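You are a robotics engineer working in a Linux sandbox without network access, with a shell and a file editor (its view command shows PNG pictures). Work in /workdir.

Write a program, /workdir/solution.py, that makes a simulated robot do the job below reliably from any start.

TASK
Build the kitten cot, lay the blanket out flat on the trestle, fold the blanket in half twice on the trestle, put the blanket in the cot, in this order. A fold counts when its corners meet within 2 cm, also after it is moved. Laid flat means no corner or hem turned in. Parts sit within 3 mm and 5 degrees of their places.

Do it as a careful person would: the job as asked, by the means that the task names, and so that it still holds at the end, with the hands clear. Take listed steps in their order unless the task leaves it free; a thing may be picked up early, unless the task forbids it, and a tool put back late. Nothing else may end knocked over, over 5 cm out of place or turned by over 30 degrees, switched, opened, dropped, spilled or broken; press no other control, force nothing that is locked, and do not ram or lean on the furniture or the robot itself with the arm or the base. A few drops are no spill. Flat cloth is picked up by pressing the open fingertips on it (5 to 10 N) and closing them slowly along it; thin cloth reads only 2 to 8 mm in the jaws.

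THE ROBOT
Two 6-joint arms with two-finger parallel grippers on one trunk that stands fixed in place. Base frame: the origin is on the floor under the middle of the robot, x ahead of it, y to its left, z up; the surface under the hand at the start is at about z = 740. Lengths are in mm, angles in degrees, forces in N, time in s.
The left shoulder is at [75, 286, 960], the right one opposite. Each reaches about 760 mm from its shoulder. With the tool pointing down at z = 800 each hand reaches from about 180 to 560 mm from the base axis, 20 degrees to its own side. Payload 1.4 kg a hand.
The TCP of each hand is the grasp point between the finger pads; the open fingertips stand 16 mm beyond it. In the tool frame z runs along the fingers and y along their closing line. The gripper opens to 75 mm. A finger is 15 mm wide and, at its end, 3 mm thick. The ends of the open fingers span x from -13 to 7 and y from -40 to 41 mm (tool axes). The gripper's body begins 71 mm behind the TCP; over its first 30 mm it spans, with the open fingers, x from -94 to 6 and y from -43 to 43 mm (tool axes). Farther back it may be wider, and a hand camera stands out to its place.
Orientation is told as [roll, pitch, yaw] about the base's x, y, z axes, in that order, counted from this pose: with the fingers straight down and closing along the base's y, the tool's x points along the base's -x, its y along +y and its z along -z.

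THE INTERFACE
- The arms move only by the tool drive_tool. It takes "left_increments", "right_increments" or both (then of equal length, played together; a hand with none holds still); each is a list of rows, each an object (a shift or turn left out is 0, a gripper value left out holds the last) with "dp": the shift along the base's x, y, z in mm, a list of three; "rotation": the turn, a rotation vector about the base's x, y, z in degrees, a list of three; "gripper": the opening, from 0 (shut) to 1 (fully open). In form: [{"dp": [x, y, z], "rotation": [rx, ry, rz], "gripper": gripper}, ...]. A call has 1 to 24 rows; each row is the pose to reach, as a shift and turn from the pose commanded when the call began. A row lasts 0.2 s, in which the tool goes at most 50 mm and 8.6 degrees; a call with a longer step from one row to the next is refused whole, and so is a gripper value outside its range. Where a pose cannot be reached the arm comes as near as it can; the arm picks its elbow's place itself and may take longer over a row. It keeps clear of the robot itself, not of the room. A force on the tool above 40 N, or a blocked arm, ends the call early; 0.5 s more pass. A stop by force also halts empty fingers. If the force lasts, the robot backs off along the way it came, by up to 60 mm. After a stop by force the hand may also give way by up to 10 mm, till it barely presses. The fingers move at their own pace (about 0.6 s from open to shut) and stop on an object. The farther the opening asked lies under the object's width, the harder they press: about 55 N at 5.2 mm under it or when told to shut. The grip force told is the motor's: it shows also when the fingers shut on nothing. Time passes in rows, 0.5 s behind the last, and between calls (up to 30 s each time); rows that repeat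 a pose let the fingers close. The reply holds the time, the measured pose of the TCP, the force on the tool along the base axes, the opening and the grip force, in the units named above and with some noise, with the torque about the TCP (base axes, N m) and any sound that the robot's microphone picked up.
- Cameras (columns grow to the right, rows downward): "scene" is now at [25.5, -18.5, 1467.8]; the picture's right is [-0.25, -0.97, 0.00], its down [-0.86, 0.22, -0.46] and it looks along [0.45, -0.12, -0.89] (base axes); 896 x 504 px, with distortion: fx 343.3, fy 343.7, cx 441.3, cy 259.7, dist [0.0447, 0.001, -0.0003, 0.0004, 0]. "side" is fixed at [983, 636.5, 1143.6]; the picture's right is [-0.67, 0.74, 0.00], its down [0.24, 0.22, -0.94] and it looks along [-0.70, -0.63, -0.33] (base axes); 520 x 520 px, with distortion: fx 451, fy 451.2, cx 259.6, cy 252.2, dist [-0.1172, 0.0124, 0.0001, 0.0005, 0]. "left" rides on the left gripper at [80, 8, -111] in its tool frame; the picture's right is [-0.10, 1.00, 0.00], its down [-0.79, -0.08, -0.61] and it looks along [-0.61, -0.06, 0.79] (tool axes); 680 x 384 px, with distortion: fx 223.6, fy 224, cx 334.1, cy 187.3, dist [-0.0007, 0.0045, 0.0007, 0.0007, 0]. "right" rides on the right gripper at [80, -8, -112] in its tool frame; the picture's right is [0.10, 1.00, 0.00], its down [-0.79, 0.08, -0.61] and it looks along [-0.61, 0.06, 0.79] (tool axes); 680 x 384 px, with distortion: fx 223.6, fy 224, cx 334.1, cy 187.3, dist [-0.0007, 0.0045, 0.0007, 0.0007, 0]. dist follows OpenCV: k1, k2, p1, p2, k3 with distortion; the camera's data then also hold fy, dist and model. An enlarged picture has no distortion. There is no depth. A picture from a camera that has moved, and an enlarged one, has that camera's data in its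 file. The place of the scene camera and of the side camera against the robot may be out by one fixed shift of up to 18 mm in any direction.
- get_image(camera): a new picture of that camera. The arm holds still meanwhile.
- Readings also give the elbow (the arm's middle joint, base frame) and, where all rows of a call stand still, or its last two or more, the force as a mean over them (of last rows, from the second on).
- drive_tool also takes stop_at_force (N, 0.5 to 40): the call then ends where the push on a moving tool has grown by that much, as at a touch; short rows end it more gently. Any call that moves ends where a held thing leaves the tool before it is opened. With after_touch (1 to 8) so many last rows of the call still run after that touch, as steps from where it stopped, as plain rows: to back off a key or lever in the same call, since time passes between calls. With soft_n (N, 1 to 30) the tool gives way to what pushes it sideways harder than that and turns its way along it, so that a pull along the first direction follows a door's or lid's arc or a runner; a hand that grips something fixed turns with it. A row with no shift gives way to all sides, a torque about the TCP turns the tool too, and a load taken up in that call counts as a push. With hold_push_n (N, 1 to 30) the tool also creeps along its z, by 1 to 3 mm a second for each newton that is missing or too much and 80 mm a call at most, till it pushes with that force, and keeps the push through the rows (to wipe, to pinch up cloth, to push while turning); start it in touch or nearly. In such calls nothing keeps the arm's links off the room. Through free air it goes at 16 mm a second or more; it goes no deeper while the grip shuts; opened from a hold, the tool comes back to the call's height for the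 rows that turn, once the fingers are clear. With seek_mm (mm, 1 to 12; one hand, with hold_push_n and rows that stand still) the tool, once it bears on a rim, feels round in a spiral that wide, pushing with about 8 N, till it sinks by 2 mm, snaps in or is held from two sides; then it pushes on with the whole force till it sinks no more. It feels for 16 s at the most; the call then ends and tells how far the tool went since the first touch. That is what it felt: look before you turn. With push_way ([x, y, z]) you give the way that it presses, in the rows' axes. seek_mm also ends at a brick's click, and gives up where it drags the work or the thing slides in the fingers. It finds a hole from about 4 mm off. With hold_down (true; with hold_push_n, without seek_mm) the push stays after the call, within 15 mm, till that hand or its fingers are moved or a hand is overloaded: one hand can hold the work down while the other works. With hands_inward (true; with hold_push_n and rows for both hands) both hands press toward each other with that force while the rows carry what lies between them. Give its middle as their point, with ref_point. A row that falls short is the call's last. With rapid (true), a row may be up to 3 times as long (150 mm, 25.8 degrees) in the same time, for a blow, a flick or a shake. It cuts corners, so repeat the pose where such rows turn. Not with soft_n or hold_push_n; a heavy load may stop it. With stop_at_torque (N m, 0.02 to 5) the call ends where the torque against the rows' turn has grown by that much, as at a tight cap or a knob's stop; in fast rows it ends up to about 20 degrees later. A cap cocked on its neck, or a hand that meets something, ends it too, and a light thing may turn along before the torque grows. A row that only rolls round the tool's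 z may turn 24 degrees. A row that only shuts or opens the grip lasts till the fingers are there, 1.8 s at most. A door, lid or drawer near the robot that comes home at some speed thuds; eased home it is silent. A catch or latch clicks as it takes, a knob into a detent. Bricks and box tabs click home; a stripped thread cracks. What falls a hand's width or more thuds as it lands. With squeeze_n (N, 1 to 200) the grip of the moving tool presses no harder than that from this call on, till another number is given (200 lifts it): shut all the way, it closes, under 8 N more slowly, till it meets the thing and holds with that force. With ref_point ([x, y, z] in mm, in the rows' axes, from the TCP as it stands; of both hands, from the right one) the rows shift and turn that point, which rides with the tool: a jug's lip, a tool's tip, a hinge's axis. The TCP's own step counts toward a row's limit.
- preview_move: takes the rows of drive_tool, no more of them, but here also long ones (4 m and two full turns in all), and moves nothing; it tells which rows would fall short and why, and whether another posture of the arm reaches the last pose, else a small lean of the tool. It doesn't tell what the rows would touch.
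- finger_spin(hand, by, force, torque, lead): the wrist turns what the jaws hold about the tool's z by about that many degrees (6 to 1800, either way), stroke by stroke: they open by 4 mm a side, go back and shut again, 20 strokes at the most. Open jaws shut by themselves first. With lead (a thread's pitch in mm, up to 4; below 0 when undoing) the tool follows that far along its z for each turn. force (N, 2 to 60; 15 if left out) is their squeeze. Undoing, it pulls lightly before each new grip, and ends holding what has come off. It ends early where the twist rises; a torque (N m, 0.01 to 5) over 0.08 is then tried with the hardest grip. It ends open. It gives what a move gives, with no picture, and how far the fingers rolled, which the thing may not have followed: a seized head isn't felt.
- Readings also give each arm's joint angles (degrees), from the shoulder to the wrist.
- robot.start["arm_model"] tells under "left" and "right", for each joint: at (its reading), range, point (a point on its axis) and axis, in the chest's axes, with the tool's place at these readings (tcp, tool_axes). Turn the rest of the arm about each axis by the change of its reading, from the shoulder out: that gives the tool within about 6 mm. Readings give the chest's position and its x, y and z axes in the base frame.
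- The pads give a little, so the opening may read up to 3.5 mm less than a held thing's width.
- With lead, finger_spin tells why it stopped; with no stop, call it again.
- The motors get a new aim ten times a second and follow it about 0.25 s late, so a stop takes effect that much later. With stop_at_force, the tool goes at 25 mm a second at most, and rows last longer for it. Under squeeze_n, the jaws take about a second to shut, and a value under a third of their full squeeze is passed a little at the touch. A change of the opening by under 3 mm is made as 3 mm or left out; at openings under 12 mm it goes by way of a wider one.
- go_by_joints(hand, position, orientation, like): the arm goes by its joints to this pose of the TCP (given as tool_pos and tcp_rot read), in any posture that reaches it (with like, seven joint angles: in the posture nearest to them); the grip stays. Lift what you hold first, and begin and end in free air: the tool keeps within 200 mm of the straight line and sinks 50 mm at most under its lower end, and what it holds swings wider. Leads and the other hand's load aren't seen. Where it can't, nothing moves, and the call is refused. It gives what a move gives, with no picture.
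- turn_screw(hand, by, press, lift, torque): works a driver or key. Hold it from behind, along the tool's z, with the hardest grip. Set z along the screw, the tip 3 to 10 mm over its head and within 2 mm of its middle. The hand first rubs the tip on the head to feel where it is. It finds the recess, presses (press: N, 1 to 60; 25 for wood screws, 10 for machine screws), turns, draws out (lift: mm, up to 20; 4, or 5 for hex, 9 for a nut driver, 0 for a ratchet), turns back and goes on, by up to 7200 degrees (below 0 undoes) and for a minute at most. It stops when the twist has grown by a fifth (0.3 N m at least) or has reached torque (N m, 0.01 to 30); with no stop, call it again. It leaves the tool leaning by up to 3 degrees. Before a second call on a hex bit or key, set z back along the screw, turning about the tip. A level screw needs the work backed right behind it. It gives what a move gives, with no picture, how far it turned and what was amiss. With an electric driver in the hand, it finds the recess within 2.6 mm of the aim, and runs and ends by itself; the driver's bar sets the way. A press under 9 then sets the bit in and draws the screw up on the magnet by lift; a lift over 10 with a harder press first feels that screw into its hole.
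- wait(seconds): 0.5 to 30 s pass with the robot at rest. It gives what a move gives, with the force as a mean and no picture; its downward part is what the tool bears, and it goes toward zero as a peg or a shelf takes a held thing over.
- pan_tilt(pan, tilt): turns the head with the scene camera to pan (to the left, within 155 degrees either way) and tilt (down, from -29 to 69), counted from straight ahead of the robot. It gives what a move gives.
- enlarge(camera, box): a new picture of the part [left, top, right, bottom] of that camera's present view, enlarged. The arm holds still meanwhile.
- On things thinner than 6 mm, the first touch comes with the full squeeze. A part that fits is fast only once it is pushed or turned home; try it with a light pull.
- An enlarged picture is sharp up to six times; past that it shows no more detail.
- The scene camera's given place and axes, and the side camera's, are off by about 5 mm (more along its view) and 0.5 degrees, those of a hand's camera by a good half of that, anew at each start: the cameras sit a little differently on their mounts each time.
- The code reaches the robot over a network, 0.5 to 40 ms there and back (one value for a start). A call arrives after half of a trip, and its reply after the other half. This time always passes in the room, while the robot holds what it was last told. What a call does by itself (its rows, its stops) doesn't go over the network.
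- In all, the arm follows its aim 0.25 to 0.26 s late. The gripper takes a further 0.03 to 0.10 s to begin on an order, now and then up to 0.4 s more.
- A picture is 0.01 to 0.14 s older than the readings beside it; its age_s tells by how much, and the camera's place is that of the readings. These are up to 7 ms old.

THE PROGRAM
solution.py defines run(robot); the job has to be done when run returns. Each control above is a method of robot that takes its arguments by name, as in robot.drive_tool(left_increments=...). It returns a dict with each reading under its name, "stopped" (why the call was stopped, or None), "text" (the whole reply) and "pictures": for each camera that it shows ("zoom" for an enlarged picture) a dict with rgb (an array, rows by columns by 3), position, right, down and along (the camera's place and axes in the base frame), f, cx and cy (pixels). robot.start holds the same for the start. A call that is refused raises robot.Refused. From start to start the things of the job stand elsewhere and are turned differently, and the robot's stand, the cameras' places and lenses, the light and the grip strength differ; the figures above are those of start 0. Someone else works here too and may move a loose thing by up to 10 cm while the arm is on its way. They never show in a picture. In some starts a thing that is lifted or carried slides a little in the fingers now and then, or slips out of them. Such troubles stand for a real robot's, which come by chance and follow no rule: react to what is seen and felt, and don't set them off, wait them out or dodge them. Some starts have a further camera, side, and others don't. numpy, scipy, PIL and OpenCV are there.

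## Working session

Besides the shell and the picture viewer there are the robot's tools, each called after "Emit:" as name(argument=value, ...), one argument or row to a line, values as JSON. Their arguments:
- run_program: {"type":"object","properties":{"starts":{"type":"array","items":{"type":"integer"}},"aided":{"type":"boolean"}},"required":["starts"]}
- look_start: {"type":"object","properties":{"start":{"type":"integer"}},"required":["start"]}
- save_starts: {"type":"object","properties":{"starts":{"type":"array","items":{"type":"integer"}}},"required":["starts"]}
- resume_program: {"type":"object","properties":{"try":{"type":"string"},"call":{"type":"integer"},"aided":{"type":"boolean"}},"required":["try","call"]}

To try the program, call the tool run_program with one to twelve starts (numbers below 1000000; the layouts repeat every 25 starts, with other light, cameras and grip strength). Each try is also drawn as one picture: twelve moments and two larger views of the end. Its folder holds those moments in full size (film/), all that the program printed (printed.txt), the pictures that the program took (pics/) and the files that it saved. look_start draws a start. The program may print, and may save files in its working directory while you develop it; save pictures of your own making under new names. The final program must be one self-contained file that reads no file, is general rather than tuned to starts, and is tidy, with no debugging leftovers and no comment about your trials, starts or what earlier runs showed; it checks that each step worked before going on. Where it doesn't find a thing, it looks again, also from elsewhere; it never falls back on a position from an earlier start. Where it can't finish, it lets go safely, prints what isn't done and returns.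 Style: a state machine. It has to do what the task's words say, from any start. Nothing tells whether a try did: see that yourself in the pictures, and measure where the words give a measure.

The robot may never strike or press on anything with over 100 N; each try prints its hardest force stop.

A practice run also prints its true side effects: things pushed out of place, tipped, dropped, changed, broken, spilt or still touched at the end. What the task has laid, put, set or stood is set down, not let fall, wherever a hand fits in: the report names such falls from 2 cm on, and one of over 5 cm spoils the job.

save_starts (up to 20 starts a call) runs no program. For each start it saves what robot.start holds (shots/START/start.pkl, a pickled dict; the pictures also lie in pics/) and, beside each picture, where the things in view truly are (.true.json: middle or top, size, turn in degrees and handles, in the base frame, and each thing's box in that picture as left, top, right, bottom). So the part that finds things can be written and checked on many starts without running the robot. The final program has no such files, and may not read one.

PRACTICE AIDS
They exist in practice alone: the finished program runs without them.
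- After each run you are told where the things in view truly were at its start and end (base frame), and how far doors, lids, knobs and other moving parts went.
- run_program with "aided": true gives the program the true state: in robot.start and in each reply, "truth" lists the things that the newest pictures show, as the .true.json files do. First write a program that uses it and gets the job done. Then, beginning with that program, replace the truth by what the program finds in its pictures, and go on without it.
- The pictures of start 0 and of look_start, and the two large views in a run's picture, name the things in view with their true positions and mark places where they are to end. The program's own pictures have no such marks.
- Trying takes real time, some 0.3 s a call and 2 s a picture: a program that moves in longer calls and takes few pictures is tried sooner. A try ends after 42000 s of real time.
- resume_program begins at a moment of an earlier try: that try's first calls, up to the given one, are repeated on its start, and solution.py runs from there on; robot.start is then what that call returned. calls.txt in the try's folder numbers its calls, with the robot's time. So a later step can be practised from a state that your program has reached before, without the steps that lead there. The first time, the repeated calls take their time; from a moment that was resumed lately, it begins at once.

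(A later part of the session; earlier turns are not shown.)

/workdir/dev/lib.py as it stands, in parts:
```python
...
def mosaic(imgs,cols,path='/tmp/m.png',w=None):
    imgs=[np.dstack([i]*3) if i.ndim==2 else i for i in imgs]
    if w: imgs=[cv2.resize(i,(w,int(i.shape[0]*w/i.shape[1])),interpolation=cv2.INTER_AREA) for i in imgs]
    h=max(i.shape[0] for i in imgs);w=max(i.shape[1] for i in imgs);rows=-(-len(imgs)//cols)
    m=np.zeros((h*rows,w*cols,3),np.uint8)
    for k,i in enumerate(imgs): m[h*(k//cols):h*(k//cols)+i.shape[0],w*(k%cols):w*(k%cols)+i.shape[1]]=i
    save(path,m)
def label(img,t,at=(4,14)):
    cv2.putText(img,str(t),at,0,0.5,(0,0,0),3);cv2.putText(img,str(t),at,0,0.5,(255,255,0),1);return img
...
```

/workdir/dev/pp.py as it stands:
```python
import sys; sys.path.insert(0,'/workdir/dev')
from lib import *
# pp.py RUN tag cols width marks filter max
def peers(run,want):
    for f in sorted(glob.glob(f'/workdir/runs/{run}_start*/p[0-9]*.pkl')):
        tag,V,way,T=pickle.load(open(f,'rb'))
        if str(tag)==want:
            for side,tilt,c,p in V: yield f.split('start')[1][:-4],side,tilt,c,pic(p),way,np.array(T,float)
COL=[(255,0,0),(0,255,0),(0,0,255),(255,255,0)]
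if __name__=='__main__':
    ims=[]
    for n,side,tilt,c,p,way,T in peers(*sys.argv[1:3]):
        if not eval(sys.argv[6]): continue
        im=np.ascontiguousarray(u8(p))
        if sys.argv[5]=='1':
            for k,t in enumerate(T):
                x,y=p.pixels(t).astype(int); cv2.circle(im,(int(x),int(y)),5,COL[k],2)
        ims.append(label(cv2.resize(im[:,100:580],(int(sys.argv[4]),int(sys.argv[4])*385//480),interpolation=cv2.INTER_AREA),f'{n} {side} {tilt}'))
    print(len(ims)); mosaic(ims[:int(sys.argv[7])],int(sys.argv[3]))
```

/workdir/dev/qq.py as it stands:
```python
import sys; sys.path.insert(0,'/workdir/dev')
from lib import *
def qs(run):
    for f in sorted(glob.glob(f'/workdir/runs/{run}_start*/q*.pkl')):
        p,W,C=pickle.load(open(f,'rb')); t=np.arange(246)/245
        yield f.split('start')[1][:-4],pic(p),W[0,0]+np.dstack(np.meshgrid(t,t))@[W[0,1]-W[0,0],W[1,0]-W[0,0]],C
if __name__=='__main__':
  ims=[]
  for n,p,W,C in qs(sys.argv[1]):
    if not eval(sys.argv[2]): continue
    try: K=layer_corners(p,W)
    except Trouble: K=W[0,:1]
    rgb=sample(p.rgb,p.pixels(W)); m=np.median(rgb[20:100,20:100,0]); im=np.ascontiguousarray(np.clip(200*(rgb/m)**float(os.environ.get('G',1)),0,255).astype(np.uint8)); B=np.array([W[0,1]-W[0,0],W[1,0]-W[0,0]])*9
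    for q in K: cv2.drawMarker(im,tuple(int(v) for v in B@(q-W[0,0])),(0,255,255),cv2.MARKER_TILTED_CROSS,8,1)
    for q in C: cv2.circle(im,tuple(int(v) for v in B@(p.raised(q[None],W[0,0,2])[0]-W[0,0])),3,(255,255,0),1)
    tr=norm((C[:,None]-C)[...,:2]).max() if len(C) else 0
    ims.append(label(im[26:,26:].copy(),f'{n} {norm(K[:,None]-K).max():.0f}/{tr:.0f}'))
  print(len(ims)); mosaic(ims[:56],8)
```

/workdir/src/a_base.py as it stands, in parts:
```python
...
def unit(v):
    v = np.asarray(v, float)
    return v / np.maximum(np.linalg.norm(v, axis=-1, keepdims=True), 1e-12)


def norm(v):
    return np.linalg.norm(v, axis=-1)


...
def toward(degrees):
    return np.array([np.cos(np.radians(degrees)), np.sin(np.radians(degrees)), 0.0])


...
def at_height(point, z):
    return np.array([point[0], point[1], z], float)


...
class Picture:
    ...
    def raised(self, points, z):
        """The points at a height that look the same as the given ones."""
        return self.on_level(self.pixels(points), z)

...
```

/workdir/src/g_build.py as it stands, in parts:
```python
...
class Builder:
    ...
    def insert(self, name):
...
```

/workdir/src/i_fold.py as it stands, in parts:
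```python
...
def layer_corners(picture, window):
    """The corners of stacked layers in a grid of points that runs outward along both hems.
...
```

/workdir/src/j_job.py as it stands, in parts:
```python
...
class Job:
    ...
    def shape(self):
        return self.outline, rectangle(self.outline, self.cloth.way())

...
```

```bash
cd /workdir; cat > dev/p1.py <<'EOF'
import sys; sys.path.insert(0,'/workdir/dev')
from lib import *
from pp import peers
from qq import qs
def data():
    for n,side,tilt,c,p,way,T in peers('126','1'):
        C=T[np.argsort(norm((T-c)[:,:2]))[:2]]; inward=way+(135 if (c-T.mean(0))@toward(way+90)<0 else -135)
        runs=np.arange(-52,30,1/3); W=at_height(c,TABLE_Z+6)+np.dstack(np.meshgrid(runs,runs))@[toward(inward+135),toward(inward-135)]
        yield n+f' {side} {tilt}',p,W,C
    for n,p,W,C in qs('128'):
        if abs(W[0,0,2]-TABLE_Z-6)<1 and len(C)==2: yield n,p,W,C
if __name__=='__main__':
    for n,p,W,C in data():
        B=unit(np.array([W[0,1]-W[0,0],W[1,0]-W[0,0]])); d=p.eye-W[156,156]; s=B@d/d[2]
        if abs(B[0,0])>abs(B[1,0]): s=s[::-1]
        try:
            K=layer_corners(p,W); K[:1]=p.raised(K[:1],TABLE_Z+12); m=norm((K[:,None]-K)[...,:2]).max()
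        except Trouble: m=-1
        print(n,'A' if W[156,156,1]>0 else 'B','slant u,v',s.round(2),int(d[2]),'%.0f/%.0f'%(m,norm((C[0]-C[1])[:2])),(np.sort(C[:,2])-740).astype(int))
EOF
python3 dev/p1.py | grep " A "
```

```text
200/p297 1 (0.4, 0.4) A slant u,v [0.4 0.4] 201 34/30 [ 3 18]
200/p508 1 (0.4, 0.4) A slant u,v [0.4 0.4] 201 16/14 [ 3 16]
201/p285 1 (0.4, 0.4) A slant u,v [0.4 0.4] 200 20/19 [ 3 10]
205/p290 1 (0.4, 0.4) A slant u,v [0.4 0.4] 201 11/12 [3 8]
205/p491 1 (0.4, 0.4) A slant u,v [0.4 0.4] 201 15/15 [3 9]
207/p462 1 (0.4, 0.4) A slant u,v [0.4 0.4] 208 17/14 [ 4 13]
209/p345 1 (0.4, 0.4) A slant u,v [0.4 0.4] 201 24/18 [ 3 18]
210/p267 1 (0.4, 0.4) A slant u,v [0.4 0.4] 201 2/42 [ 6 39]
211/p289 1 (0.4, 0.4) A slant u,v [0.4 0.4] 200 24/20 [ 3 21]
212/p278 1 (0.4, 0.4) A slant u,v [0.4 0.4] 200 12/13 [3 7]
212/p488 1 (0.4, 0.4) A slant u,v [0.4 0.4] 199 19/20 [3 9]
213/p523 1 (0.4, 0.4) A slant u,v [0.4 0.4] 204 17/18 [7 9]
214/p411 1 (0.4, 0.4) A slant u,v [0.4 0.4] 200 29/30 [ 3 10]
119/q0286 A slant u,v [-0.1 -0.1] 171 15/15 [ 3 18]
121/q0254 A slant u,v [-0.1 -0.1] 174 21/19 [ 3 22]
121/q0326 A slant u,v [-0.1 -0.1] 174 1/14 [ 6 22]
121/q0410 A slant u,v [-0.1 -0.1] 172 14/15 [ 4 12]
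200/q0334 A slant u,v [-0.1 -0.1] 172 14/13 [ 3 11]
207/q0276 A slant u,v [-0.  -0.1] 262 1/11 [3 9]
207/q0351 A slant u,v [-0.1 -0.1] 172 18/19 [3 8]
207/q0594 A slant u,v [-0.1 -0.1] 174 1/20 [ 3 13]
211/q0280 A slant u,v [-0.1 -0.1] 169 18/19 [ 3 20]
211/q0398 A slant u,v [-0.1 -0. ] 172 1/18 [ 3 14]
211/q0468 A slant u,v [-0.1 -0.1] 172 1/14 [3 9]
211/q0548 A slant u,v [-0.1 -0.1] 173 14/15 [3 9]
213/q0237 A slant u,v [-0.1 -0.1] 169 15/15 [ 3 17]
213/q0389 A slant u,v [-0.1  0. ] 232 24/24 [3 3]
213/q0459 A slant u,v [-0.1  0. ] 174 20/21 [3 4]
213/q0564 A slant u,v [-0.1 -0.1] 172 13/14 [3 9]
216/q0365 A slant u,v [-0.1 -0.1] 173 7/10 [4 9]
216/q0470 A slant u,v [-0.1 -0.1] 172 13/14 [3 9]
216/q0609 A slant u,v [-0.1 -0.1] 170 0/10 [ 3 10]
217/q0368 A slant u,v [-0.1 -0.1] 171 1/20 [ 3 15]
217/q0460 A slant u,v [-0.1 -0.1] 166 1/94 [ 3 16]
217/q0558 A slant u,v [-0.1 -0.1] 231 57/66 [ 3 11]
220/q0356 A slant u,v [-0.1 -0.1] 172 1/19 [ 3 17]
220/q0429 A slant u,v [-0.1 -0.1] 174 0/14 [ 6 18]
220/q0500 A slant u,v [-0.1 -0.1] 174 16/17 [12 15]
220/q0598 A slant u,v [-0.1 -0.1] 175 0/16 [ 3 16]
223/q0266 A slant u,v [-0.1 -0.1] 173 31/53 [8 9]
223/q0411 A slant u,v [-0.1 -0.1] 171 31/32 [ 7 10]
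223/q0564 A slant u,v [-0.1 -0.1] 172 1/88 [ 3 20]
224/q0371 A slant u,v [-0.1 -0.1] 201 19/22 [3 9]
224/q0488 A slant u,v [-0.1 -0.1] 173 0/99 [ 5 21]
```

```bash
cd /workdir; for s in 223 217 224 220; do echo == $s; grep -E "spot|FOLD0|FOLD1|pinched|flap|STATE FOLD_ONCE|eased|stage" runs/128_start$s/log.txt | awk '/spot/{sp=$0} /FOLD_ONCE/{on=1; if(sp){print sp; sp=""}} on{print} /FOLD1/{on=0}' | cut -c1-200; done
```

```text
== 223
[140 t=219.7 r=352] spot [408.4 108.4 740. ] -0.32 [73.6 -7.6  1.1 43.1] 0 
[243 t=457.9 r=1403] STATE FOLD_ONCE 
[250 t=470.2 r=1435] pinched [('l', 2.8, array([-8,  8, 44])), ('r', 4.2, array([-9, -9, 42]))] CORNER [[-9, -29, -1]] CORNER [[-47, 24, -9]] d040_pinched.jpg
[252 t=472.4 r=1446] flap left 50.63 tip [11, -20, 24] hem [16, 13, 11] 
[252 t=472.4 r=1446] flap right 70.81 tip [13, 22, 22] hem [None, None, 37] 
[258 t=483.7 r=1504] eased [0.3 4.4 0.1] 
[260 t=484.5 r=1509] stage l tip [-51, -21, 18] off [0, -1, 1] z [-0.4 -0.2 -0.9] C [[-29, -35, 8], [-4, -1, 9]] r tip [-69, 22, 18] off [2, 2, 1] z [-0.4  0.5 -0.7] C [[10, 11, 7], [-117, 40, 28]] d0
FOLD1 [180 508 183 526] A [53, 3, 9] B [-33, -135, 15]
[388 t=771.0 r=2676] STATE FOLD_ONCE 
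[395 t=783.2 r=2704] pinched [('l', 2.8, array([-8,  9, 44])), ('r', 5.9, array([-11,  -9,  42]))] CORNER [[6, -2, 11]] CORNER [[-45, 25, -29]] d065_pinched.jpg
[397 t=785.4 r=2714] flap left 31.56 tip [9, -19, 23] hem [14, 11, 7] 
[397 t=785.4 r=2714] flap right 70.47 tip [11, 20, 23] hem [None, None, 32] 
[403 t=797.5 r=2766] eased [0.  0.1 0. ] 
[405 t=798.2 r=2770] stage l tip [-31, -18, 17] off [0, 0, 0] z [-0.4 -0.2 -0.9] C [[6, 5, 6], [-21, -21, 29]] r tip [-70, 20, 16] off [0, 2, -1] z [-0.4  0.5 -0.7] C [[-4, 12, 3], [-117, 41, 49]] d06
FOLD1 [177 512 186 523] A [30, 9, 10] B [-12, -129, 23]
[541 t=1109.6 r=4212] STATE FOLD_ONCE 
[548 t=1121.8 r=4239] pinched [('l', 3.8, array([-8,  9, 44])), ('r', 4.2, array([-9, -7, 44]))] CORNER [[-21, -4, -22]] CORNER [[-35, 16, -26]] d092_pinched.jpg
[550 t=1124.0 r=4250] flap left 51.02 tip [11, -20, 24] hem [17, 14, 13] 
[550 t=1124.0 r=4250] flap right 70.04 tip [13, 22, 23] hem [None, None, 36] 
[556 t=1135.6 r=4308] eased [ 0.3  2.2 -0. ] 
[558 t=1136.3 r=4314] stage l tip [-53, -21, 21] off [-2, -2, 4] z [-0.4 -0.2 -0.9] C [[-1, 2, 3], [-58, -49, 34]] r tip [-70, 21, 17] off [0, 2, 0] z [-0.7  0.4 -0.6] C [[7, 11, 6], [-84, 28, 63]] d0
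FOLD1 [182 521 187 522] A [-1, -88, 20] B [-8, -119, 15]
== 217
[205 t=309.6 r=455] spot [425.6  -3.  740. ] -0.15 [47.8 18.7 19.1 38.8] 15 
[346 t=638.1 r=2085] STATE FOLD_ONCE 
[352 t=650.1 r=2116] pinched [('l', 2.6, array([-11,   7,  43])), ('r', 2.4, array([-10,  -8,  42]))] CORNER [[4, -8, 10]] CORNER [[2, -4, 19]] d046_pinched.jpg
[354 t=651.7 r=2125] flap left 29.98 tip [8, -21, 23] hem [None, 24, 24] 
[354 t=651.7 r=2125] flap right 22.15 tip [7, 19, 23] hem [19, 17, 17] 
[360 t=664.1 r=2179] eased [-0.6  7.3 -0. ] 
[362 t=664.8 r=2183] stage l tip [-30, -23, 18] off [0, -1, 1] z [-0.3 -0.3 -0.9] C [[6, 8, 3], [-25, -30, 27]] r tip [-23, 22, 16] off [-1, 1, -1] z [-0.1 -0.2 -1. ] C [[-2, 16, 3], [-22, 37, 34]] d0
FOLD1 [196 532 199 519] A [19, -7, 15] B [7, 3, 9]
[436 t=831.6 r=2925] STATE FOLD_ONCE 
[442 t=843.0 r=2956] pinched [('l', 2.6, array([-10,   9,  44])), ('r', 3.6, array([-11,  -9,  43]))] CORNER [[-14, -7, -4]] CORNER [[0, 8, 20]] d062_pinched.jpg
[446 t=844.7 r=2967] flap left 49.10 tip [10, -20, 23] hem [None, 18, 18] 
[446 t=844.7 r=2967] flap right 38.40 tip [8, 20, 22] hem [None, 17, 16] 
[452 t=856.8 r=3025] eased [-0.4  4.3 -0. ] 
[454 t=857.6 r=3030] stage l tip [-49, -21, 18] off [0, 0, 1] z [-0.3 -0.3 -0.9] C [[6, 6, 3], [-52, -34, 31]] r tip [-40, 22, 17] off [-1, 2, 0] z [-0.3 -0.1 -1. ] C [[5, 17, 3], [-24, 48, 26]] d065_
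FOLD1 [174 522 200 517] A [11, -93, 16] B [-48, 3, 9]
[534 t=1030.4 r=3877] STATE FOLD_ONCE 
[540 t=1041.8 r=3910] pinched [('l', 4.3, array([-11,   6,  42])), ('r', 2.6, array([-9, -8, 43]))] CORNER [[-29, -35, -14]] CORNER [[2, 0, 17]] d078_pinched.jpg
[544 t=1043.8 r=3925] flap left 65.24 tip [11, -22, 22] hem [None, None, 40] 
[544 t=1043.8 r=3925] flap right 28.68 tip [5, 21, 24] hem [19, 14, 11] 
[550 t=1056.1 r=3998] eased [-2.8 10.5 -0.3] 
[552 t=1056.8 r=4004] stage l tip [-65, -26, 17] off [0, -3, 0] z [-0.4 -0.1 -0.9] C [[11, 7, 3], [-92, -59, 36]] r tip [-30, 27, 19] off [-1, 4, 2] z [-0. -0. -1.] C [[-1, 15, 3], [-27, 42, 33]] d081
FOLD1 [198 516 180 526] A [65, -9, 11] B [-10, 14, 10]
== 224
[204 t=322.3 r=478] spot [ 400.  -152.1  740. ] -0.05 [69.9  1.8 10.1 33.4] 5 
[348 t=655.5 r=2152] STATE FOLD_ONCE 
[355 t=668.2 r=2183] pinched [('l', 3.8, array([-7,  6, 44])), ('r', 2.8, array([-15,  -3,  44]))] CORNER [[-22, -12, -9]] CORNER [[-10, -23, 15]] d048_pinched.jpg
[357 t=670.1 r=2191] flap left 54.37 tip [13, -26, 22] hem [None, None, None] 
[357 t=670.1 r=2191] flap right 30.57 tip [8, 22, 22] hem [None, None, 16] 
[363 t=682.1 r=2256] eased [-0.9  6.  -0.1] 
[365 t=682.9 r=2262] stage l tip [-54, -24, 19] off [0, -3, 2] z [-0.1 -0.4 -0.9] C [[12, 8, 3], [-74, -56, 19]] r tip [-31, 22, 19] off [0, 1, 2] z [-0.1 -0.2 -1. ] C [[-4, 16, 3], [-47, 2, 28]] d051
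FOLD1 [194 531 197 520] A [18, -13, 9] B [11, 0, 9]
[466 t=904.5 r=3134] STATE FOLD_ONCE 
[472 t=913.8 r=3166] pinched [('l', 3.5, array([-7,  5, 43])), ('r', 6.3, array([-19,   1,  44]))] CORNER [[-22, -11, -6]] CORNER [[-17, -2, -14]] d067_pinched.jpg
[474 t=915.6 r=3175] flap left 57.21 tip [15, -30, 22] hem [None, None, None] 
[474 t=915.6 r=3176] flap right 55.23 tip [2, 26, 22] hem [None, None, None] 
[480 t=927.0 r=3230] eased [-0.6 23.4 -0.1] 
[482 t=927.7 r=3236] stage l tip [-53, -34, 19] off [4, -4, 2] z [-0.1 -0.4 -0.9] C [[11, 9, 5], [-70, -37, 26]] r tip [-57, 30, 18] off [-1, 0, 1] z [-0.3 -0.3 -0.9] C [[-4, 16, 3], [-83, 29, 16]] d0
FOLD1 [185 537 194 519] A [22, -97, 21] B [-6, -78, 23]
== 220
[250 t=378.9 r=552] spot [453.2 -20.6 740. ] 0.05 [30.7 38.  45.  71.1] 40 
[333 t=575.6 r=1549] STATE FOLD_ONCE 
[340 t=588.2 r=1579] pinched [('l', 3.0, array([-11,   7,  43])), ('r', 4.1, array([-9, -7, 41]))] CORNER [[10, 0, -2]] CORNER [[1, -1, -5]] d049_pinched.jpg
[342 t=589.9 r=1588] flap left 24.78 tip [6, -21, 22] hem [None, 20, 20] 
[342 t=589.9 r=1588] flap right 25.59 tip [9, 21, 22] hem [None, 24, 23] 
[348 t=602.5 r=1647] eased [-0.1  8.2  0. ] 
[350 t=603.3 r=1652] stage l tip [-26, -24, 17] off [-1, -2, 0] z [-0.1 -0.3 -1. ] C [[12, 8, 3], [-23, -28, 17]] r tip [-26, 25, 15] off [0, 3, -2] z [-0.3 -0.1 -1. ] C [[-3, 15, 3], [-30, 35, 11]] d
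FOLD1 [186 529 199 520] A [15, -11, 17] B [5, 4, 19]
[406 t=725.5 r=2334] STATE FOLD_ONCE 
[413 t=737.7 r=2365] pinched [('l', 3.2, array([-8,  7, 43])), ('r', 2.7, array([-11,  -7,  42]))] CORNER [[9, -1, 2]] CORNER [[3, -6, 18]] d062_pinched.jpg
[415 t=739.4 r=2374] flap left 23.69 tip [12, -21, 26] hem [None, 20, 19] 
[415 t=739.4 r=2374] flap right 25.47 tip [8, 21, 23] hem [None, 19, 19] 
[421 t=751.6 r=2444] eased [-0.3  5.8  0. ] 
[423 t=752.3 r=2448] stage l tip [-22, -24, 19] off [1, -3, 2] z [-0.1 -0.3 -1. ] C [[9, 7, 7], [-21, -26, 23]] r tip [-25, 22, 18] off [1, 1, 1] z [-0.2  0.1 -1. ] C [[-4, 15, 3], [-23, 27, 37]] d065
FOLD1 [192 529 199 519] A [14, -4, 18] B [4, 2, 8]
[477 t=884.8 r=3021] STATE FOLD_ONCE 
[484 t=897.2 r=3056] pinched [('l', 2.7, array([-10,  11,  43])), ('r', 3.0, array([-10,  -8,  42]))] CORNER [[9, 2, 0]] CORNER [[2, 0, -4]] d075_pinched.jpg
[486 t=898.9 r=3066] flap left 22.36 tip [8, -19, 25] hem [None, None, 21] 
[486 t=898.9 r=3066] flap right 34.90 tip [10, 20, 22] hem [None, None, 25] 
[492 t=911.0 r=3133] eased [0.4 8.9 0.1] 
[494 t=911.7 r=3138] stage l tip [-22, -24, 18] off [0, -1, 1] z [-0.1 -0.3 -1. ] C [[5, 5, 12], [-20, -27, 20]] r tip [-34, 25, 17] off [1, 2, 0] z [-0.3 -0.1 -1. ] C [[-4, 12, 3], [-25, 51, 27]] d07
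FOLD1 [198 528 194 518] A [15, 9, 15] B [2, 16, 15]
[575 t=1109.1 r=4072] STATE FOLD_ONCE 
[582 t=1121.7 r=4104] pinched [('l', 2.7, array([-7,  5, 42])), ('r', 2.7, array([-10,  -6,  45]))] CORNER [[10, 0, -1]] CORNER [[2, -12, 22]] d095_pinched.jpg
[584 t=1123.4 r=4112] flap left 24.10 tip [10, -21, 23] hem [None, 18, 17] 
[584 t=1123.4 r=4113] flap right 23.84 tip [6, 22, 26] hem [None, 21, 20] 
[590 t=1135.8 r=4169] eased [-0.2  2.6 -0. ] 
[592 t=1136.6 r=4175] stage l tip [-26, -22, 17] off [-2, -3, 0] z [-0.1 -0.3 -1. ] C [[12, 7, 3], [-24, -25, 17]] r tip [-25, 22, 17] off [-1, 2, 0] z [-0.1  0.3 -1. ] C [[-11, 17, 9], [-22, 19, 41]]
FOLD1 [195 526 200 520] A [12, -11, 16] B [9, 9, 14]
```

```bash
cd /workdir; cat dev/pics.py; ls runs/128_start223 | tr '\n' ' ' | cut -c1-2500; grep -n "^def trace" -A48 dev/lib.py | cut -c1-260
```

```text
# usage: pics.py run starts kinds cols width [first last]
import sys; sys.path.insert(0,'/workdir/dev')
from lib import *
run,starts,kinds,cols,w=sys.argv[1:6]; fs=[]
for s in starts.split(','):
    f=sorted(x for k in kinds.split(',') for x in glob.glob(f'/workdir/runs/{run}_start{s}/d*_{k}.jpg'))
    fs+=f[slice(*[int(x) if x!='-' else None for x in sys.argv[6:8]])] if len(sys.argv)>6 else f
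w=int(w); ims=[]
for f in fs:
    i=np.array(Image.open(f)); k=min(w/i.shape[1],w*.5625/i.shape[0]); ims.append(label(cv2.resize(i,None,fx=k,fy=k,interpolation=cv2.INTER_AREA),f.split('start')[1][:-4]))
mosaic(ims,int(cols))
calls.pkl calls.txt cp122.pkl cp126.pkl cp140.pkl cp141.pkl cp187.pkl cp189.pkl cp205.pkl cp207.pkl cp21.pkl cp223.pkl cp225.pkl cp241.pkl cp243.pkl cp260.pkl cp262.pkl cp264.pkl cp266.pkl cp3.pkl cp332.pkl cp334.pkl cp350.pkl cp352.pkl cp368.pkl cp370.pkl cp386.pkl cp388.pkl cp405.pkl cp407.pkl cp409.pkl cp411.pkl cp503.pkl cp505.pkl cp521.pkl cp523.pkl cp539.pkl cp541.pkl cp558.pkl cp56.pkl cp560.pkl cp562.pkl cp564.pkl cp60.pkl cp625.pkl cp627.pkl cp76.pkl cp88.pkl cp9.pkl d001_board.jpg d002_board.jpg d003_board.jpg d004_board.jpg d005_board.jpg d006_board.jpg d007_board.jpg d008_board.jpg d009_board.jpg d010_board.jpg d011_board.jpg d012_board.jpg d013_board.jpg d014_board.jpg d015_board.jpg d016_board.jpg d017_board.jpg d018_board.jpg d019_board.jpg d020_board.jpg d021_board.jpg d022_board.jpg d023_blanket.jpg d024_pinched.jpg d025_blanket.jpg d026_pinched.jpg d027_blanket.jpg d028_pinched.jpg d029_blanket.jpg d030_blanket.jpg d031_pinched.jpg d032_blanket.jpg d033_blanket.jpg d034_pinched.jpg d035_blanket.jpg d036_blanket.jpg d037_pinched.jpg d038_blanket.jpg d039_blanket.jpg d040_pinched.jpg d041_blanket.jpg d042_blanket.jpg d043_stage.jpg d044_blanket.jpg d045_layers.jpg d046_pinched.jpg d047_pinched.jpg d048_pinched.jpg d049_pinched.jpg d050_blanket.jpg d051_pinched.jpg d052_blanket.jpg d053_pinched.jpg d054_blanket.jpg d055_blanket.jpg d056_pinched.jpg d057_blanket.jpg d058_blanket.jpg d059_pinched.jpg d060_blanket.jpg d061_blanket.jpg d062_pinched.jpg d063_blanket.jpg d064_blanket.jpg d065_pinched.jpg d066_blanket.jpg d067_blanket.jpg d068_stage.jpg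 d069_blanket.jpg d070_layers.jpg d071_pinched.jpg d072_pinched.jpg d073_pinched.jpg d074_blanket.jpg d075_pinched.jpg d076_blanket.jpg d077_blanket.jpg d078_pinched.jpg d079_blanket.jpg d080_blanket.jpg d081_pinched.jpg d082_blanket.jpg d083_pinched.jpg d084_blanket.jpg d085_blanket.jpg d086_pinched.jpg d087_blanket.jpg d088_blanket.jpg d089_pinched.jpg d090_blanket.jpg d091_blanket.jpg d092_pinched.jpg d093_blanket.jpg d094_blanket.jpg d095_stage.jpg d096_blanket.jpg d097_layers.jpg d098_pinched.jpg d099_pinched.jpg d100_pinched.jpg d101_pinched.jpg d102_blanket.jpg d103_pinched.jpg d104_blanket.jpg d105_pinched.jpg d106_blanket.jpg d107_blanket.jpg film film.png log.txt o141.pkl o154.pkl o170.pkl o185.pkl o189.pkl o203.pkl o207.pkl o221.pkl o225.pkl o239.pkl o243.pkl o252.pkl o254.pkl o264.pkl o297.pkl o314.pkl o330.pkl o334.pkl o348.pkl o352.pkl o366.pkl o370.pkl o384.pkl o388.pkl o397.pkl o399.p
62:def trace(*a,show=None,img=None,outline=None,hands=(),board=None,pose=None,keep=None,quiet=False,grips=None,stage=None,job=None,peek=None,tuck=None,flap=None,marked=None,keep_at=None,state=None,corners=None):
63-    s=SPY[0]
64-    if quiet: return
65-    if s is None: print(*map(fmt,a)); return
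66-    tag=''
67-    if keep is not None and KEEP[0]:
68-        pk=lambda p: {**p.__dict__,'rgb':u8(p)}
69-        pickle.dump(([pk(p) for p in keep[0]],*keep[1:],dict(s.T)),open(f'k{s.n:03d}.pkl','wb'))
70-    if board and s.T:
71-        if pose is None: s.get_image(camera='scene')
72-        if board in s.T:
73-            o=s.T[board]; c=s.T['kitten cot'] if 'kitten cot' in s.T else s.T['cot']; C=frame(turn(EZ,c['yaw']),at_height(c.get('centre',c.get('top')),740)); mid=(0,0,o['size'][2]/2)
74-            t=apply(inverse(C),o['centre'])
75-            if pose is None: a+=('TRUE',t-apply(SEATS[board],mid),wrap(o['yaw']-c['yaw']),o['tilt'])
76-            else: a+=('ERR',apply(pose,mid)-t,wrap(heading(pose[:3,0])-o['yaw']+c['yaw']))
77-    if corners:
78-        p,W,K=corners; im=np.ascontiguousarray(np.clip(255*(sample(p.rgb,p.pixels(W))/255)**0.55,0,255).astype(np.uint8)); B=np.array([W[0,1]-W[0,0],W[1,0]-W[0,0]])*9
79-        for q in K: cv2.drawMarker(im,tuple(int(v) for v in B@(q-W[0,0])),(0,0,0),cv2.MARKER_TILTED_CROSS,8,2)
80-        C=np.array(s.T['blanket']['own_corners'],float) if s.T else np.zeros((0,3)); C=C[norm((C-W[150,150])[:,:2])<110]
81-        for q in C: cv2.circle(im,tuple(int(v) for v in B@(p.raised(q[None],W[0,0,2])[0]-W[0,0])),3,(255,255,0),1)
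82-        tr=norm((C[:,None]-C)[...,:2]).max() if len(C) else 0; a+=('TRUE',tr,len(C),'slant',(p.eye-W[150,150])[:2]/(p.eye-W[0,0])[2]); img=label(im,f'{start_no()}/{s.n} {norm(K[:,None]-K).max():.0f}/{tr:.0f}')
83-        pickle.dump(({**p.__dict__,'rgb':u8(p)},W[::245,::245],C),open(f'q{s.n:04d}.pkl','wb'))
84-    if outline is not None:
85-        img=show_outline(outline,s.T); pickle.dump((s.n,outline.points,s.T.get('blanket')),open(f'o{s.n:03d}.pkl','wb'))
86-    if stage:
87-        c,f=stage; p=c.rig.close_up(np.array([e+turn(EZ,f.way)@v for e in f.ends.values() for v in block((50,-f.length/2-50),(-40,40),[0])]),0); C=np.array(s.T['blanket']['own_corners'],float)-c.off; A=turn(EZ,f.way); tips={h:tip(c.rig.pose(h)) for h in HAN
88-        pickle.dump(({**p.__dict__,'rgb':u8(p)},C,f,tips,{h:c.rig.joints(h) for h in HANDS}),open(f's{s.n:03d}.pkl','wb')); i=lambda v:np.round(v).astype(int).tolist()
89-        for h in HANDS:
90-            near=C[np.abs((C-f.ends[h])@A[:,1])<90]; near=near[np.argsort(near[:,2])]
91-            a+=(h[0],'tip',i((tips[h]-f.ends[h])@A),'off',i((tips[h]-tip(c.rig.goal[h]))@A),'z',c.rig.goal[h][:3,2]@A,'C',i((near-f.ends[h])@A))
92-        img=cv2.resize(u8(p),(p.size[0]*400//p.size[1],400),interpolation=cv2.INTER_AREA)
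93-    if job:
94-        j,st=job; c=j.cloth; tag={'FOLD_ONCE':'FLAT','CHECK_HALF':'1','CHECK_QUARTER':'2','CHECK_BED':'COT','WITHDRAW':'COT'}.get(st.name)
95-        if tag and not j.setbacks[st]:
96-            try: fold_state(c,c.look(apply(j.scene.cot,COT_RIM)) if tag=='COT' else j.outline,tag)
97-            except Exception as e: why(e)
98-        tag=''; checkpoint(j.rig,j,st)
99-        if st.name in VARY: vary(VARY[st.name])
100-        if st.name in HALT or s.t>CAP[0]+200 and st.name!='CHECK_BED' or s.t>CAP[0] and st.name in('SPREAD','PASS_BOARD','FETCH_BOARD'): raise SystemError('halt')
101-    if peek and PEEK:
102-        c,nips=peek; rig=c.rig
103-        while rig.queue: rig._send({})
104-        h=PEEK[0]; n=nips[h]; PEEK[1].append(np.concatenate([cv2.resize(u8(rig.close_up(n.point+block((-45,55),(-65,65),[15]),0)),(360,280),interpolation=cv2.INTER_AREA),cv2.resize(np.asarray(s.enlarge(camera=h,box=[250,130,430,270])['pictures']['zoom']['r
105-        a=(a[0],rig.gap(h),'tips',((apply(rig.pose(h),TIP+np.outer((-.5,.5),EY)*rig.gap(h))-n.point)@A).round().astype(int).tolist(),'C',((C-n.point)@A).astype(int).tolist())
106-    if flap:
107-        f,h,o,hold=flap; A=turn(EZ,f.way); L=(o.points-hold)@A; sd=f.sides[h]; bare=sample(colour_masks(o.picture)['green'].astype(np.float32),o.picture.pixels(o.points+6*o.outward))>.5; ok=bare&(o.outward@A[:,1]*sd>.8)
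108-        a+=('tip',((hold-f.starts[h])@A).round().astype(int).tolist(),'hem',[int(np.median(L[m,1])*sd) if m.any() else None for r in (50,90,130) for m in [ok&(abs(L[:,0]-r)<15)]])
109-    if tuck:
110-        c=tuck; at=(tip(c.rig.pose('left'))+tip(c.rig.pose('right')))/2; at=at_height(at,(at[2]+760)/2); img=cv2.resize(u8(c.rig.close_up(at+block((-190,190),(-190,190),[0]),0)),(460,400),interpolation=cv2.INTER_AREA)
```

```bash
cd /workdir; rm -f /tmp/m.png; python3 - <<'EOF'
import sys; sys.path.insert(0,'/workdir/dev')
from lib import *
fs=[('223','039_blanket'),('223','040_pinched'),('223','041_blanket'),('223','043_stage'),('217','061_blanket'),('217','062_pinched'),('217','063_blanket'),('217','065_stage'),('217','077_blanket'),('217','078_pinched'),('217','079_blanket'),('217','081_stage'),('224','066_blanket'),('224','067_pinched'),('224','068_blanket'),('224','070_stage')]
ims=[]
for s,n in fs:
    i=np.array(Image.open(f'runs/128_start{s}/d{n}.jpg')); k=min(440/i.shape[1],290/i.shape[0]); ims.append(label(cv2.resize(i,None,fx=k,fy=k,interpolation=cv2.INTER_AREA),s+'/'+n))
mosaic(ims,4)
EOF
```

```text
(no output)
```

View /tmp/m.png

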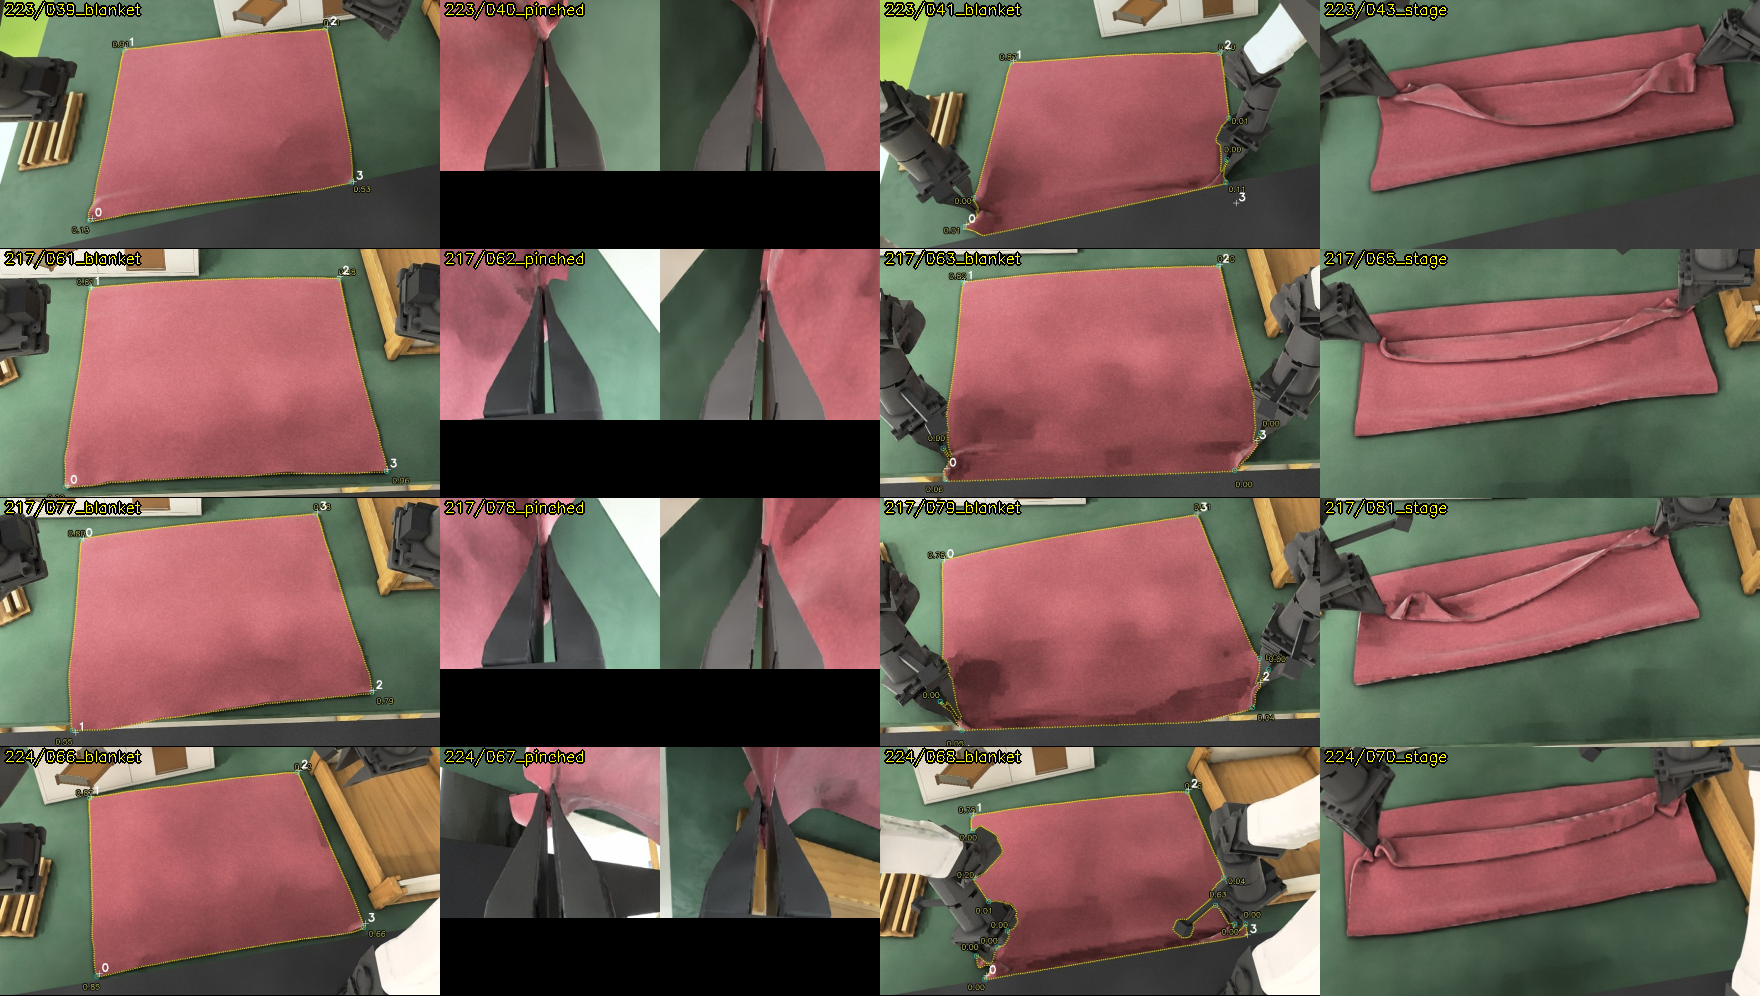

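```bash
cd /workdir; cat src/f_reach.py; grep -n "body\|BODY\|BEAM" src/[a-g]*.py | cut -c1-220; grep -n "def nudge" -A22 src/g_build.py | cut -c1-200
```

```text
# ---------------------------------------------------------------- choosing the hand's attitude along a path

def attitudes(twists, sways, nods):
    """Turns of the tool about the vertical, about its closing line and across that line."""
    angles = block(twists, sways, nods)
    return angles, Rotation.from_euler("ZXY", angles[:, [0, 2, 1]], True).as_matrix() @ DOWN


def pinching(nod):
    return attitudes(np.arange(-50, 51, 10), np.arange(-55, 56, 5), (nod - 4, nod, nod + 4))


FREE = attitudes(np.arange(-90, 91, 15), *[(-110, -95, -80, -65, -50, -36, -24, -12, 0, 12, 24, 36, 50, 65, 80, 95, 110)] * 2)


class Station:
    """A point on a fingertip path.

    closing is the heading of the jaws' closing line and nod how far the fingers should point that way;
    care weighs leaving that attitude: by twisting, by swaying about the closing line and by nodding.
    Where the point can't be reached, it may give by so many mm toward the middle of the arm's range.
    shown are points that the arm should not hide from the head camera; drop is how far it must be free to sink.
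    The flips of a path's last station tell whether the hand may be turned by half a turn (1) or not (0).
    """

    def __init__(self, point, closing, nod=0.0, care=(0.2, 0.2, 0.2), choices=FREE, opening=0.0, margin=12.0,
                 back=0.0, give=240, shown=None, sway=0.0, drop=0.0, flips=(0, 1)):
        self.point, self.closing, self.nod, self.care = np.asarray(point, float), closing, nod, care
        self.choices, self.opening, self.margin, self.back, self.give = choices, opening, margin, back, give
        self.shown, self.sway, self.drop, self.flips = shown, sway, drop, flips

    def options(self, rig, hand, boxes, flip):
        """The postures that may serve, and their costs; flip turns the hand by half a turn."""
        angles, turns = self.choices
        turns = turn(EZ, self.closing - 90) @ turns
        easier = unit(at_height(ARM_BASE[hand] + 300 * EX, min(self.point[2], 1100)) - self.point)
        for give in range(0, self.give + 1, 15):
            poses = frame(turns @ turn(EZ, 180 * flip), self.point + give * easier - turns @ (TIP + self.back * EY))
            joints, slack = rig.solve(hand, poses)
            costs = (((angles - (0, self.sway, self.nod)) * self.care / 20) ** 2).sum(1) + (np.maximum(14 - slack, 0) / 8) ** 2
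            order = np.argsort(costs)
            order = order[slack[order] > 4][:600]
            joints, poses, costs = joints[order], poses[order], costs[order] + give / 3
            balls = arm_balls(hand, joints, self.opening)
            room = np.minimum.reduce([clearance(balls, boxes), clearance(arm_balls(hand, joints, fingers=False), TABLE_TOP),
                                      3 * (apply(poses, [(-96, 0, -45)])[:, 0, 2] - TABLE_Z - 10)]) - self.margin
            if self.drop:
                room = np.minimum(room, clearance((balls[0] - self.drop * EZ, balls[1]), boxes))
            if (room > 0).any():
                break
        if self.shown is not None:
            costs += np.clip(25 - sight(rig.view.eye, self.shown, balls), 0, 50).sum(1) / 12
        return joints[room > 0], (costs + (np.maximum(20 - room, 0) / 14) ** 2)[room > 0]


def arm_gap(hand, joints, others):
    return between(arm_balls(hand, joints, 50), arm_balls(OTHER[hand], others, 50))


def jostling(gaps):
    return (np.maximum(60 - gaps, 0) / 20) ** 2 + (np.maximum(38 - gaps, 0) / 3) ** 2


def best_path(hand, options, start, others):
    """The best postures among the options of a row of stations, and their cost; others are the other arm's postures."""
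    layers, totals, before = [], np.zeros(1), None if start is None else start[None]
    for index, (joints, costs) in enumerate(options):
        if not len(joints):
            return np.inf, None
        if others is not None:
            costs = costs + jostling(arm_gap(hand, joints, others[index]))
        joints, costs = joints[np.argsort(costs)[:250]], np.sort(costs)[:250]
        steps = np.zeros((1, len(joints))) if before is None else (((joints - before[:, None]) / 50) ** 2).sum(-1)
        layers.append((joints, np.argmin(totals[:, None] + steps, 0)))
        totals, before = (totals[:, None] + steps).min(0) + costs, joints
    path, best = [], np.argmin(totals)
    for joints, back in reversed(layers):
        path.insert(0, joints[best])
        best = back[best]
    return totals.min(), np.array(path)


def plan_paths(rig, stations, boxes, flips=None, crowded=False):
    """Paths for one hand or for two that keep clear of each other: (cost, {hand: poses}, {hand: flip}).

    With flips given, the hands already hold something and go on from where they are.
    With crowded, a hand that has no stations can't make way.
    """
    options = {hand: {flip: [station.options(rig, hand, boxes, flip) for station in row]
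                      for flip in ([flips[hand]] if flips else row[-1].flips)} for hand, row in stations.items()}
    still = {OTHER[hand]: np.tile(rig.posture(OTHER[hand]), (len(row), 1)) for hand, row in stations.items() if crowded}

    def plan(hand, others):
        return min((best_path(hand, row, rig.posture(hand) if flips else None, others) + (flip,)
                    for flip, row in options[hand].items()), key=lambda found: found[0])

    def in_turn(hands):
        costs, postures, chosen = {}, dict(still), {}
        for hand in hands:
            costs[hand], postures[hand], chosen[hand] = plan(hand, postures.get(OTHER[hand]))
            if postures[hand] is None:
                return np.inf, {}, {}, np.inf
        paths, gap = {hand: tool_pose(hand, joints) for hand, joints in postures.items()}, np.inf
        if len(paths) == 2:
            gap = arm_gap("left", *(solve_arm(hand, dense(paths[hand], 4))[0] for hand in HANDS)).min()
        cost = sum(costs.values()) + jostling(gap) if gap > 20 else np.inf
        return cost, {hand: paths[hand] for hand in stations}, chosen, gap

    best = in_turn(stations)
    if len(stations) == 2 and best[3] < 70:
        best = min(in_turn(HANDS * 2), in_turn(HANDS[::-1] * 2), key=lambda found: found[0])
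    return best[:3]
src/c_room.py:26:BEAM = block((-100, 160), (-402, 402), (840, 900))
src/c_room.py:27:BODY = [block((-100, 175), (-415, 415), (822, 912)), block((-90, 0), (-45, 45), (0, 1600)), block((-90, 80), (-80, 100), (1430, 1600))]
src/e_survey.py:124:        self.body = Boxes((shift(12 * EX), part) for part in BODY)
src/e_survey.py:136:        return self.body + Boxes(items + ([] if "table" in left_out else TABLE_TOP.items))
src/e_survey.py:181:        picture.hidden |= fill(picture, solids + ([] if camera in HANDS else [BEAM + 3 * EX]))
src/e_survey.py:256:        unseen = fill(view, [BEAM, *hidden])
src/e_survey.py:431:        self.body = Boxes((shift(offset), part) for part in BODY)
src/g_build.py:165:        fits = self.free_for_cot(scene.cot @ slides[:, 1:], 8).all(1) & (scene.body.distance(apply(scene.cot, holds)) > 85)
src/g_build.py:253:            cramped = max(64 - scene.body.distance(apply(cot @ SEATS[name], FOOT_MARKS + 90 * EZ)).min(), 0) / 8
83:def nudge(leaflet, table):
84-    """Where along its foot the leaflet is pushed to set it back a little and square it up, and its pose then."""
85-    far, gyration = 35.0, 225.0
86-    at = np.clip(-leaflet[:3, 0] @ table[:3, 0] * gyration ** 2 / far, -170, 170)
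87-    return at, leaflet @ frame(about(2, at * far / gyration ** 2), (0, 80 + far, 0)) @ shift(-80 * EY)
88-
89-
90-def tilted(end, push, low, high, sway=(0, 0)):
91-    """A board's pose from its seat: pushed toward one end; that end and the other so high over the posts and so far aside."""
92-    slopes = np.degrees(end * np.array([0, high - low, sway[0] - sway[1]]) / BOARD_HALF / 2)
93-    return frame(turn(slopes), (end * push, np.mean(sway), ENTRY + (low + high) / 2))
94-
95-
96-def crowding(first, second):
97-    """How much two hands on one board are in each other's way."""
98-    balls = hand_balls(JAWS)
99-    return (np.maximum(40 - between(*((apply(grips, balls[:, :3]), balls[:, 3]) for grips in (first, second))), 0) / 12) ** 2
100-
101-
102-def draw_lots(rng, costs, count):
103-    weights = np.exp(costs.min() - costs)
104-    return rng.choice(len(costs), count, p=weights / weights.sum())
105-
--
216:    def nudge_leaflet(self):
217-        """Pushes the leaflet back by its foot, if a hand reaches it."""
218-        rig, scene = self.rig, self.scene
219-        at, goal = nudge(scene.leaflet, scene.table)
220-        points = [*apply(scene.leaflet, [(at, -25, 100), (at, -15, 32)]), *apply(goal, [(at, 10, 32), (at, -40, 100)])]
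221-        stations, boxes = [Station(point, 0, care=(0, 0.2, 0.2), margin=2, give=0) for point in points], scene.boxes("leaflet", "blanket")
222-        _, paths, _ = min((plan_paths(rig, {hand: stations}, boxes) for hand in HANDS), key=lambda plan: plan[0])
223-        for hand, path in paths.items():
224-            trace("nudge", hand, at, scene.leaflet[:3, 3], goal[:3, 3], heading(goal[:3, 0]))
225-            scene.make_way(hand, path)
226-            rig.travel({hand: path[0]}, scene.boxes(), {hand: 0}, more=True)
227-            rig.move({hand: path[1]})
228-            rig.settle([hand], 4, 1)
229-            scene.leaflet = goal
230-            rig.move({hand: path[2]}, pace=0.15, more=True)
231-            rig.move({hand: path[3]})
232-            scene.rest(which=2)
233-            rig.look()
234-            scene.find_leaflet()
235-
236-    def seat_costs(self, name, hand, cot, grasps, margin=2.0):
237-        boxes = self.scene.boxes("cot", name, *self.scene.seated) + Boxes((cot, part) for part in COT_BOXES)
238-        return grasp_costs(self.rig, hand, name, cot @ SEATS[name], grasps, ENTRY + 14, boxes, margin)
```

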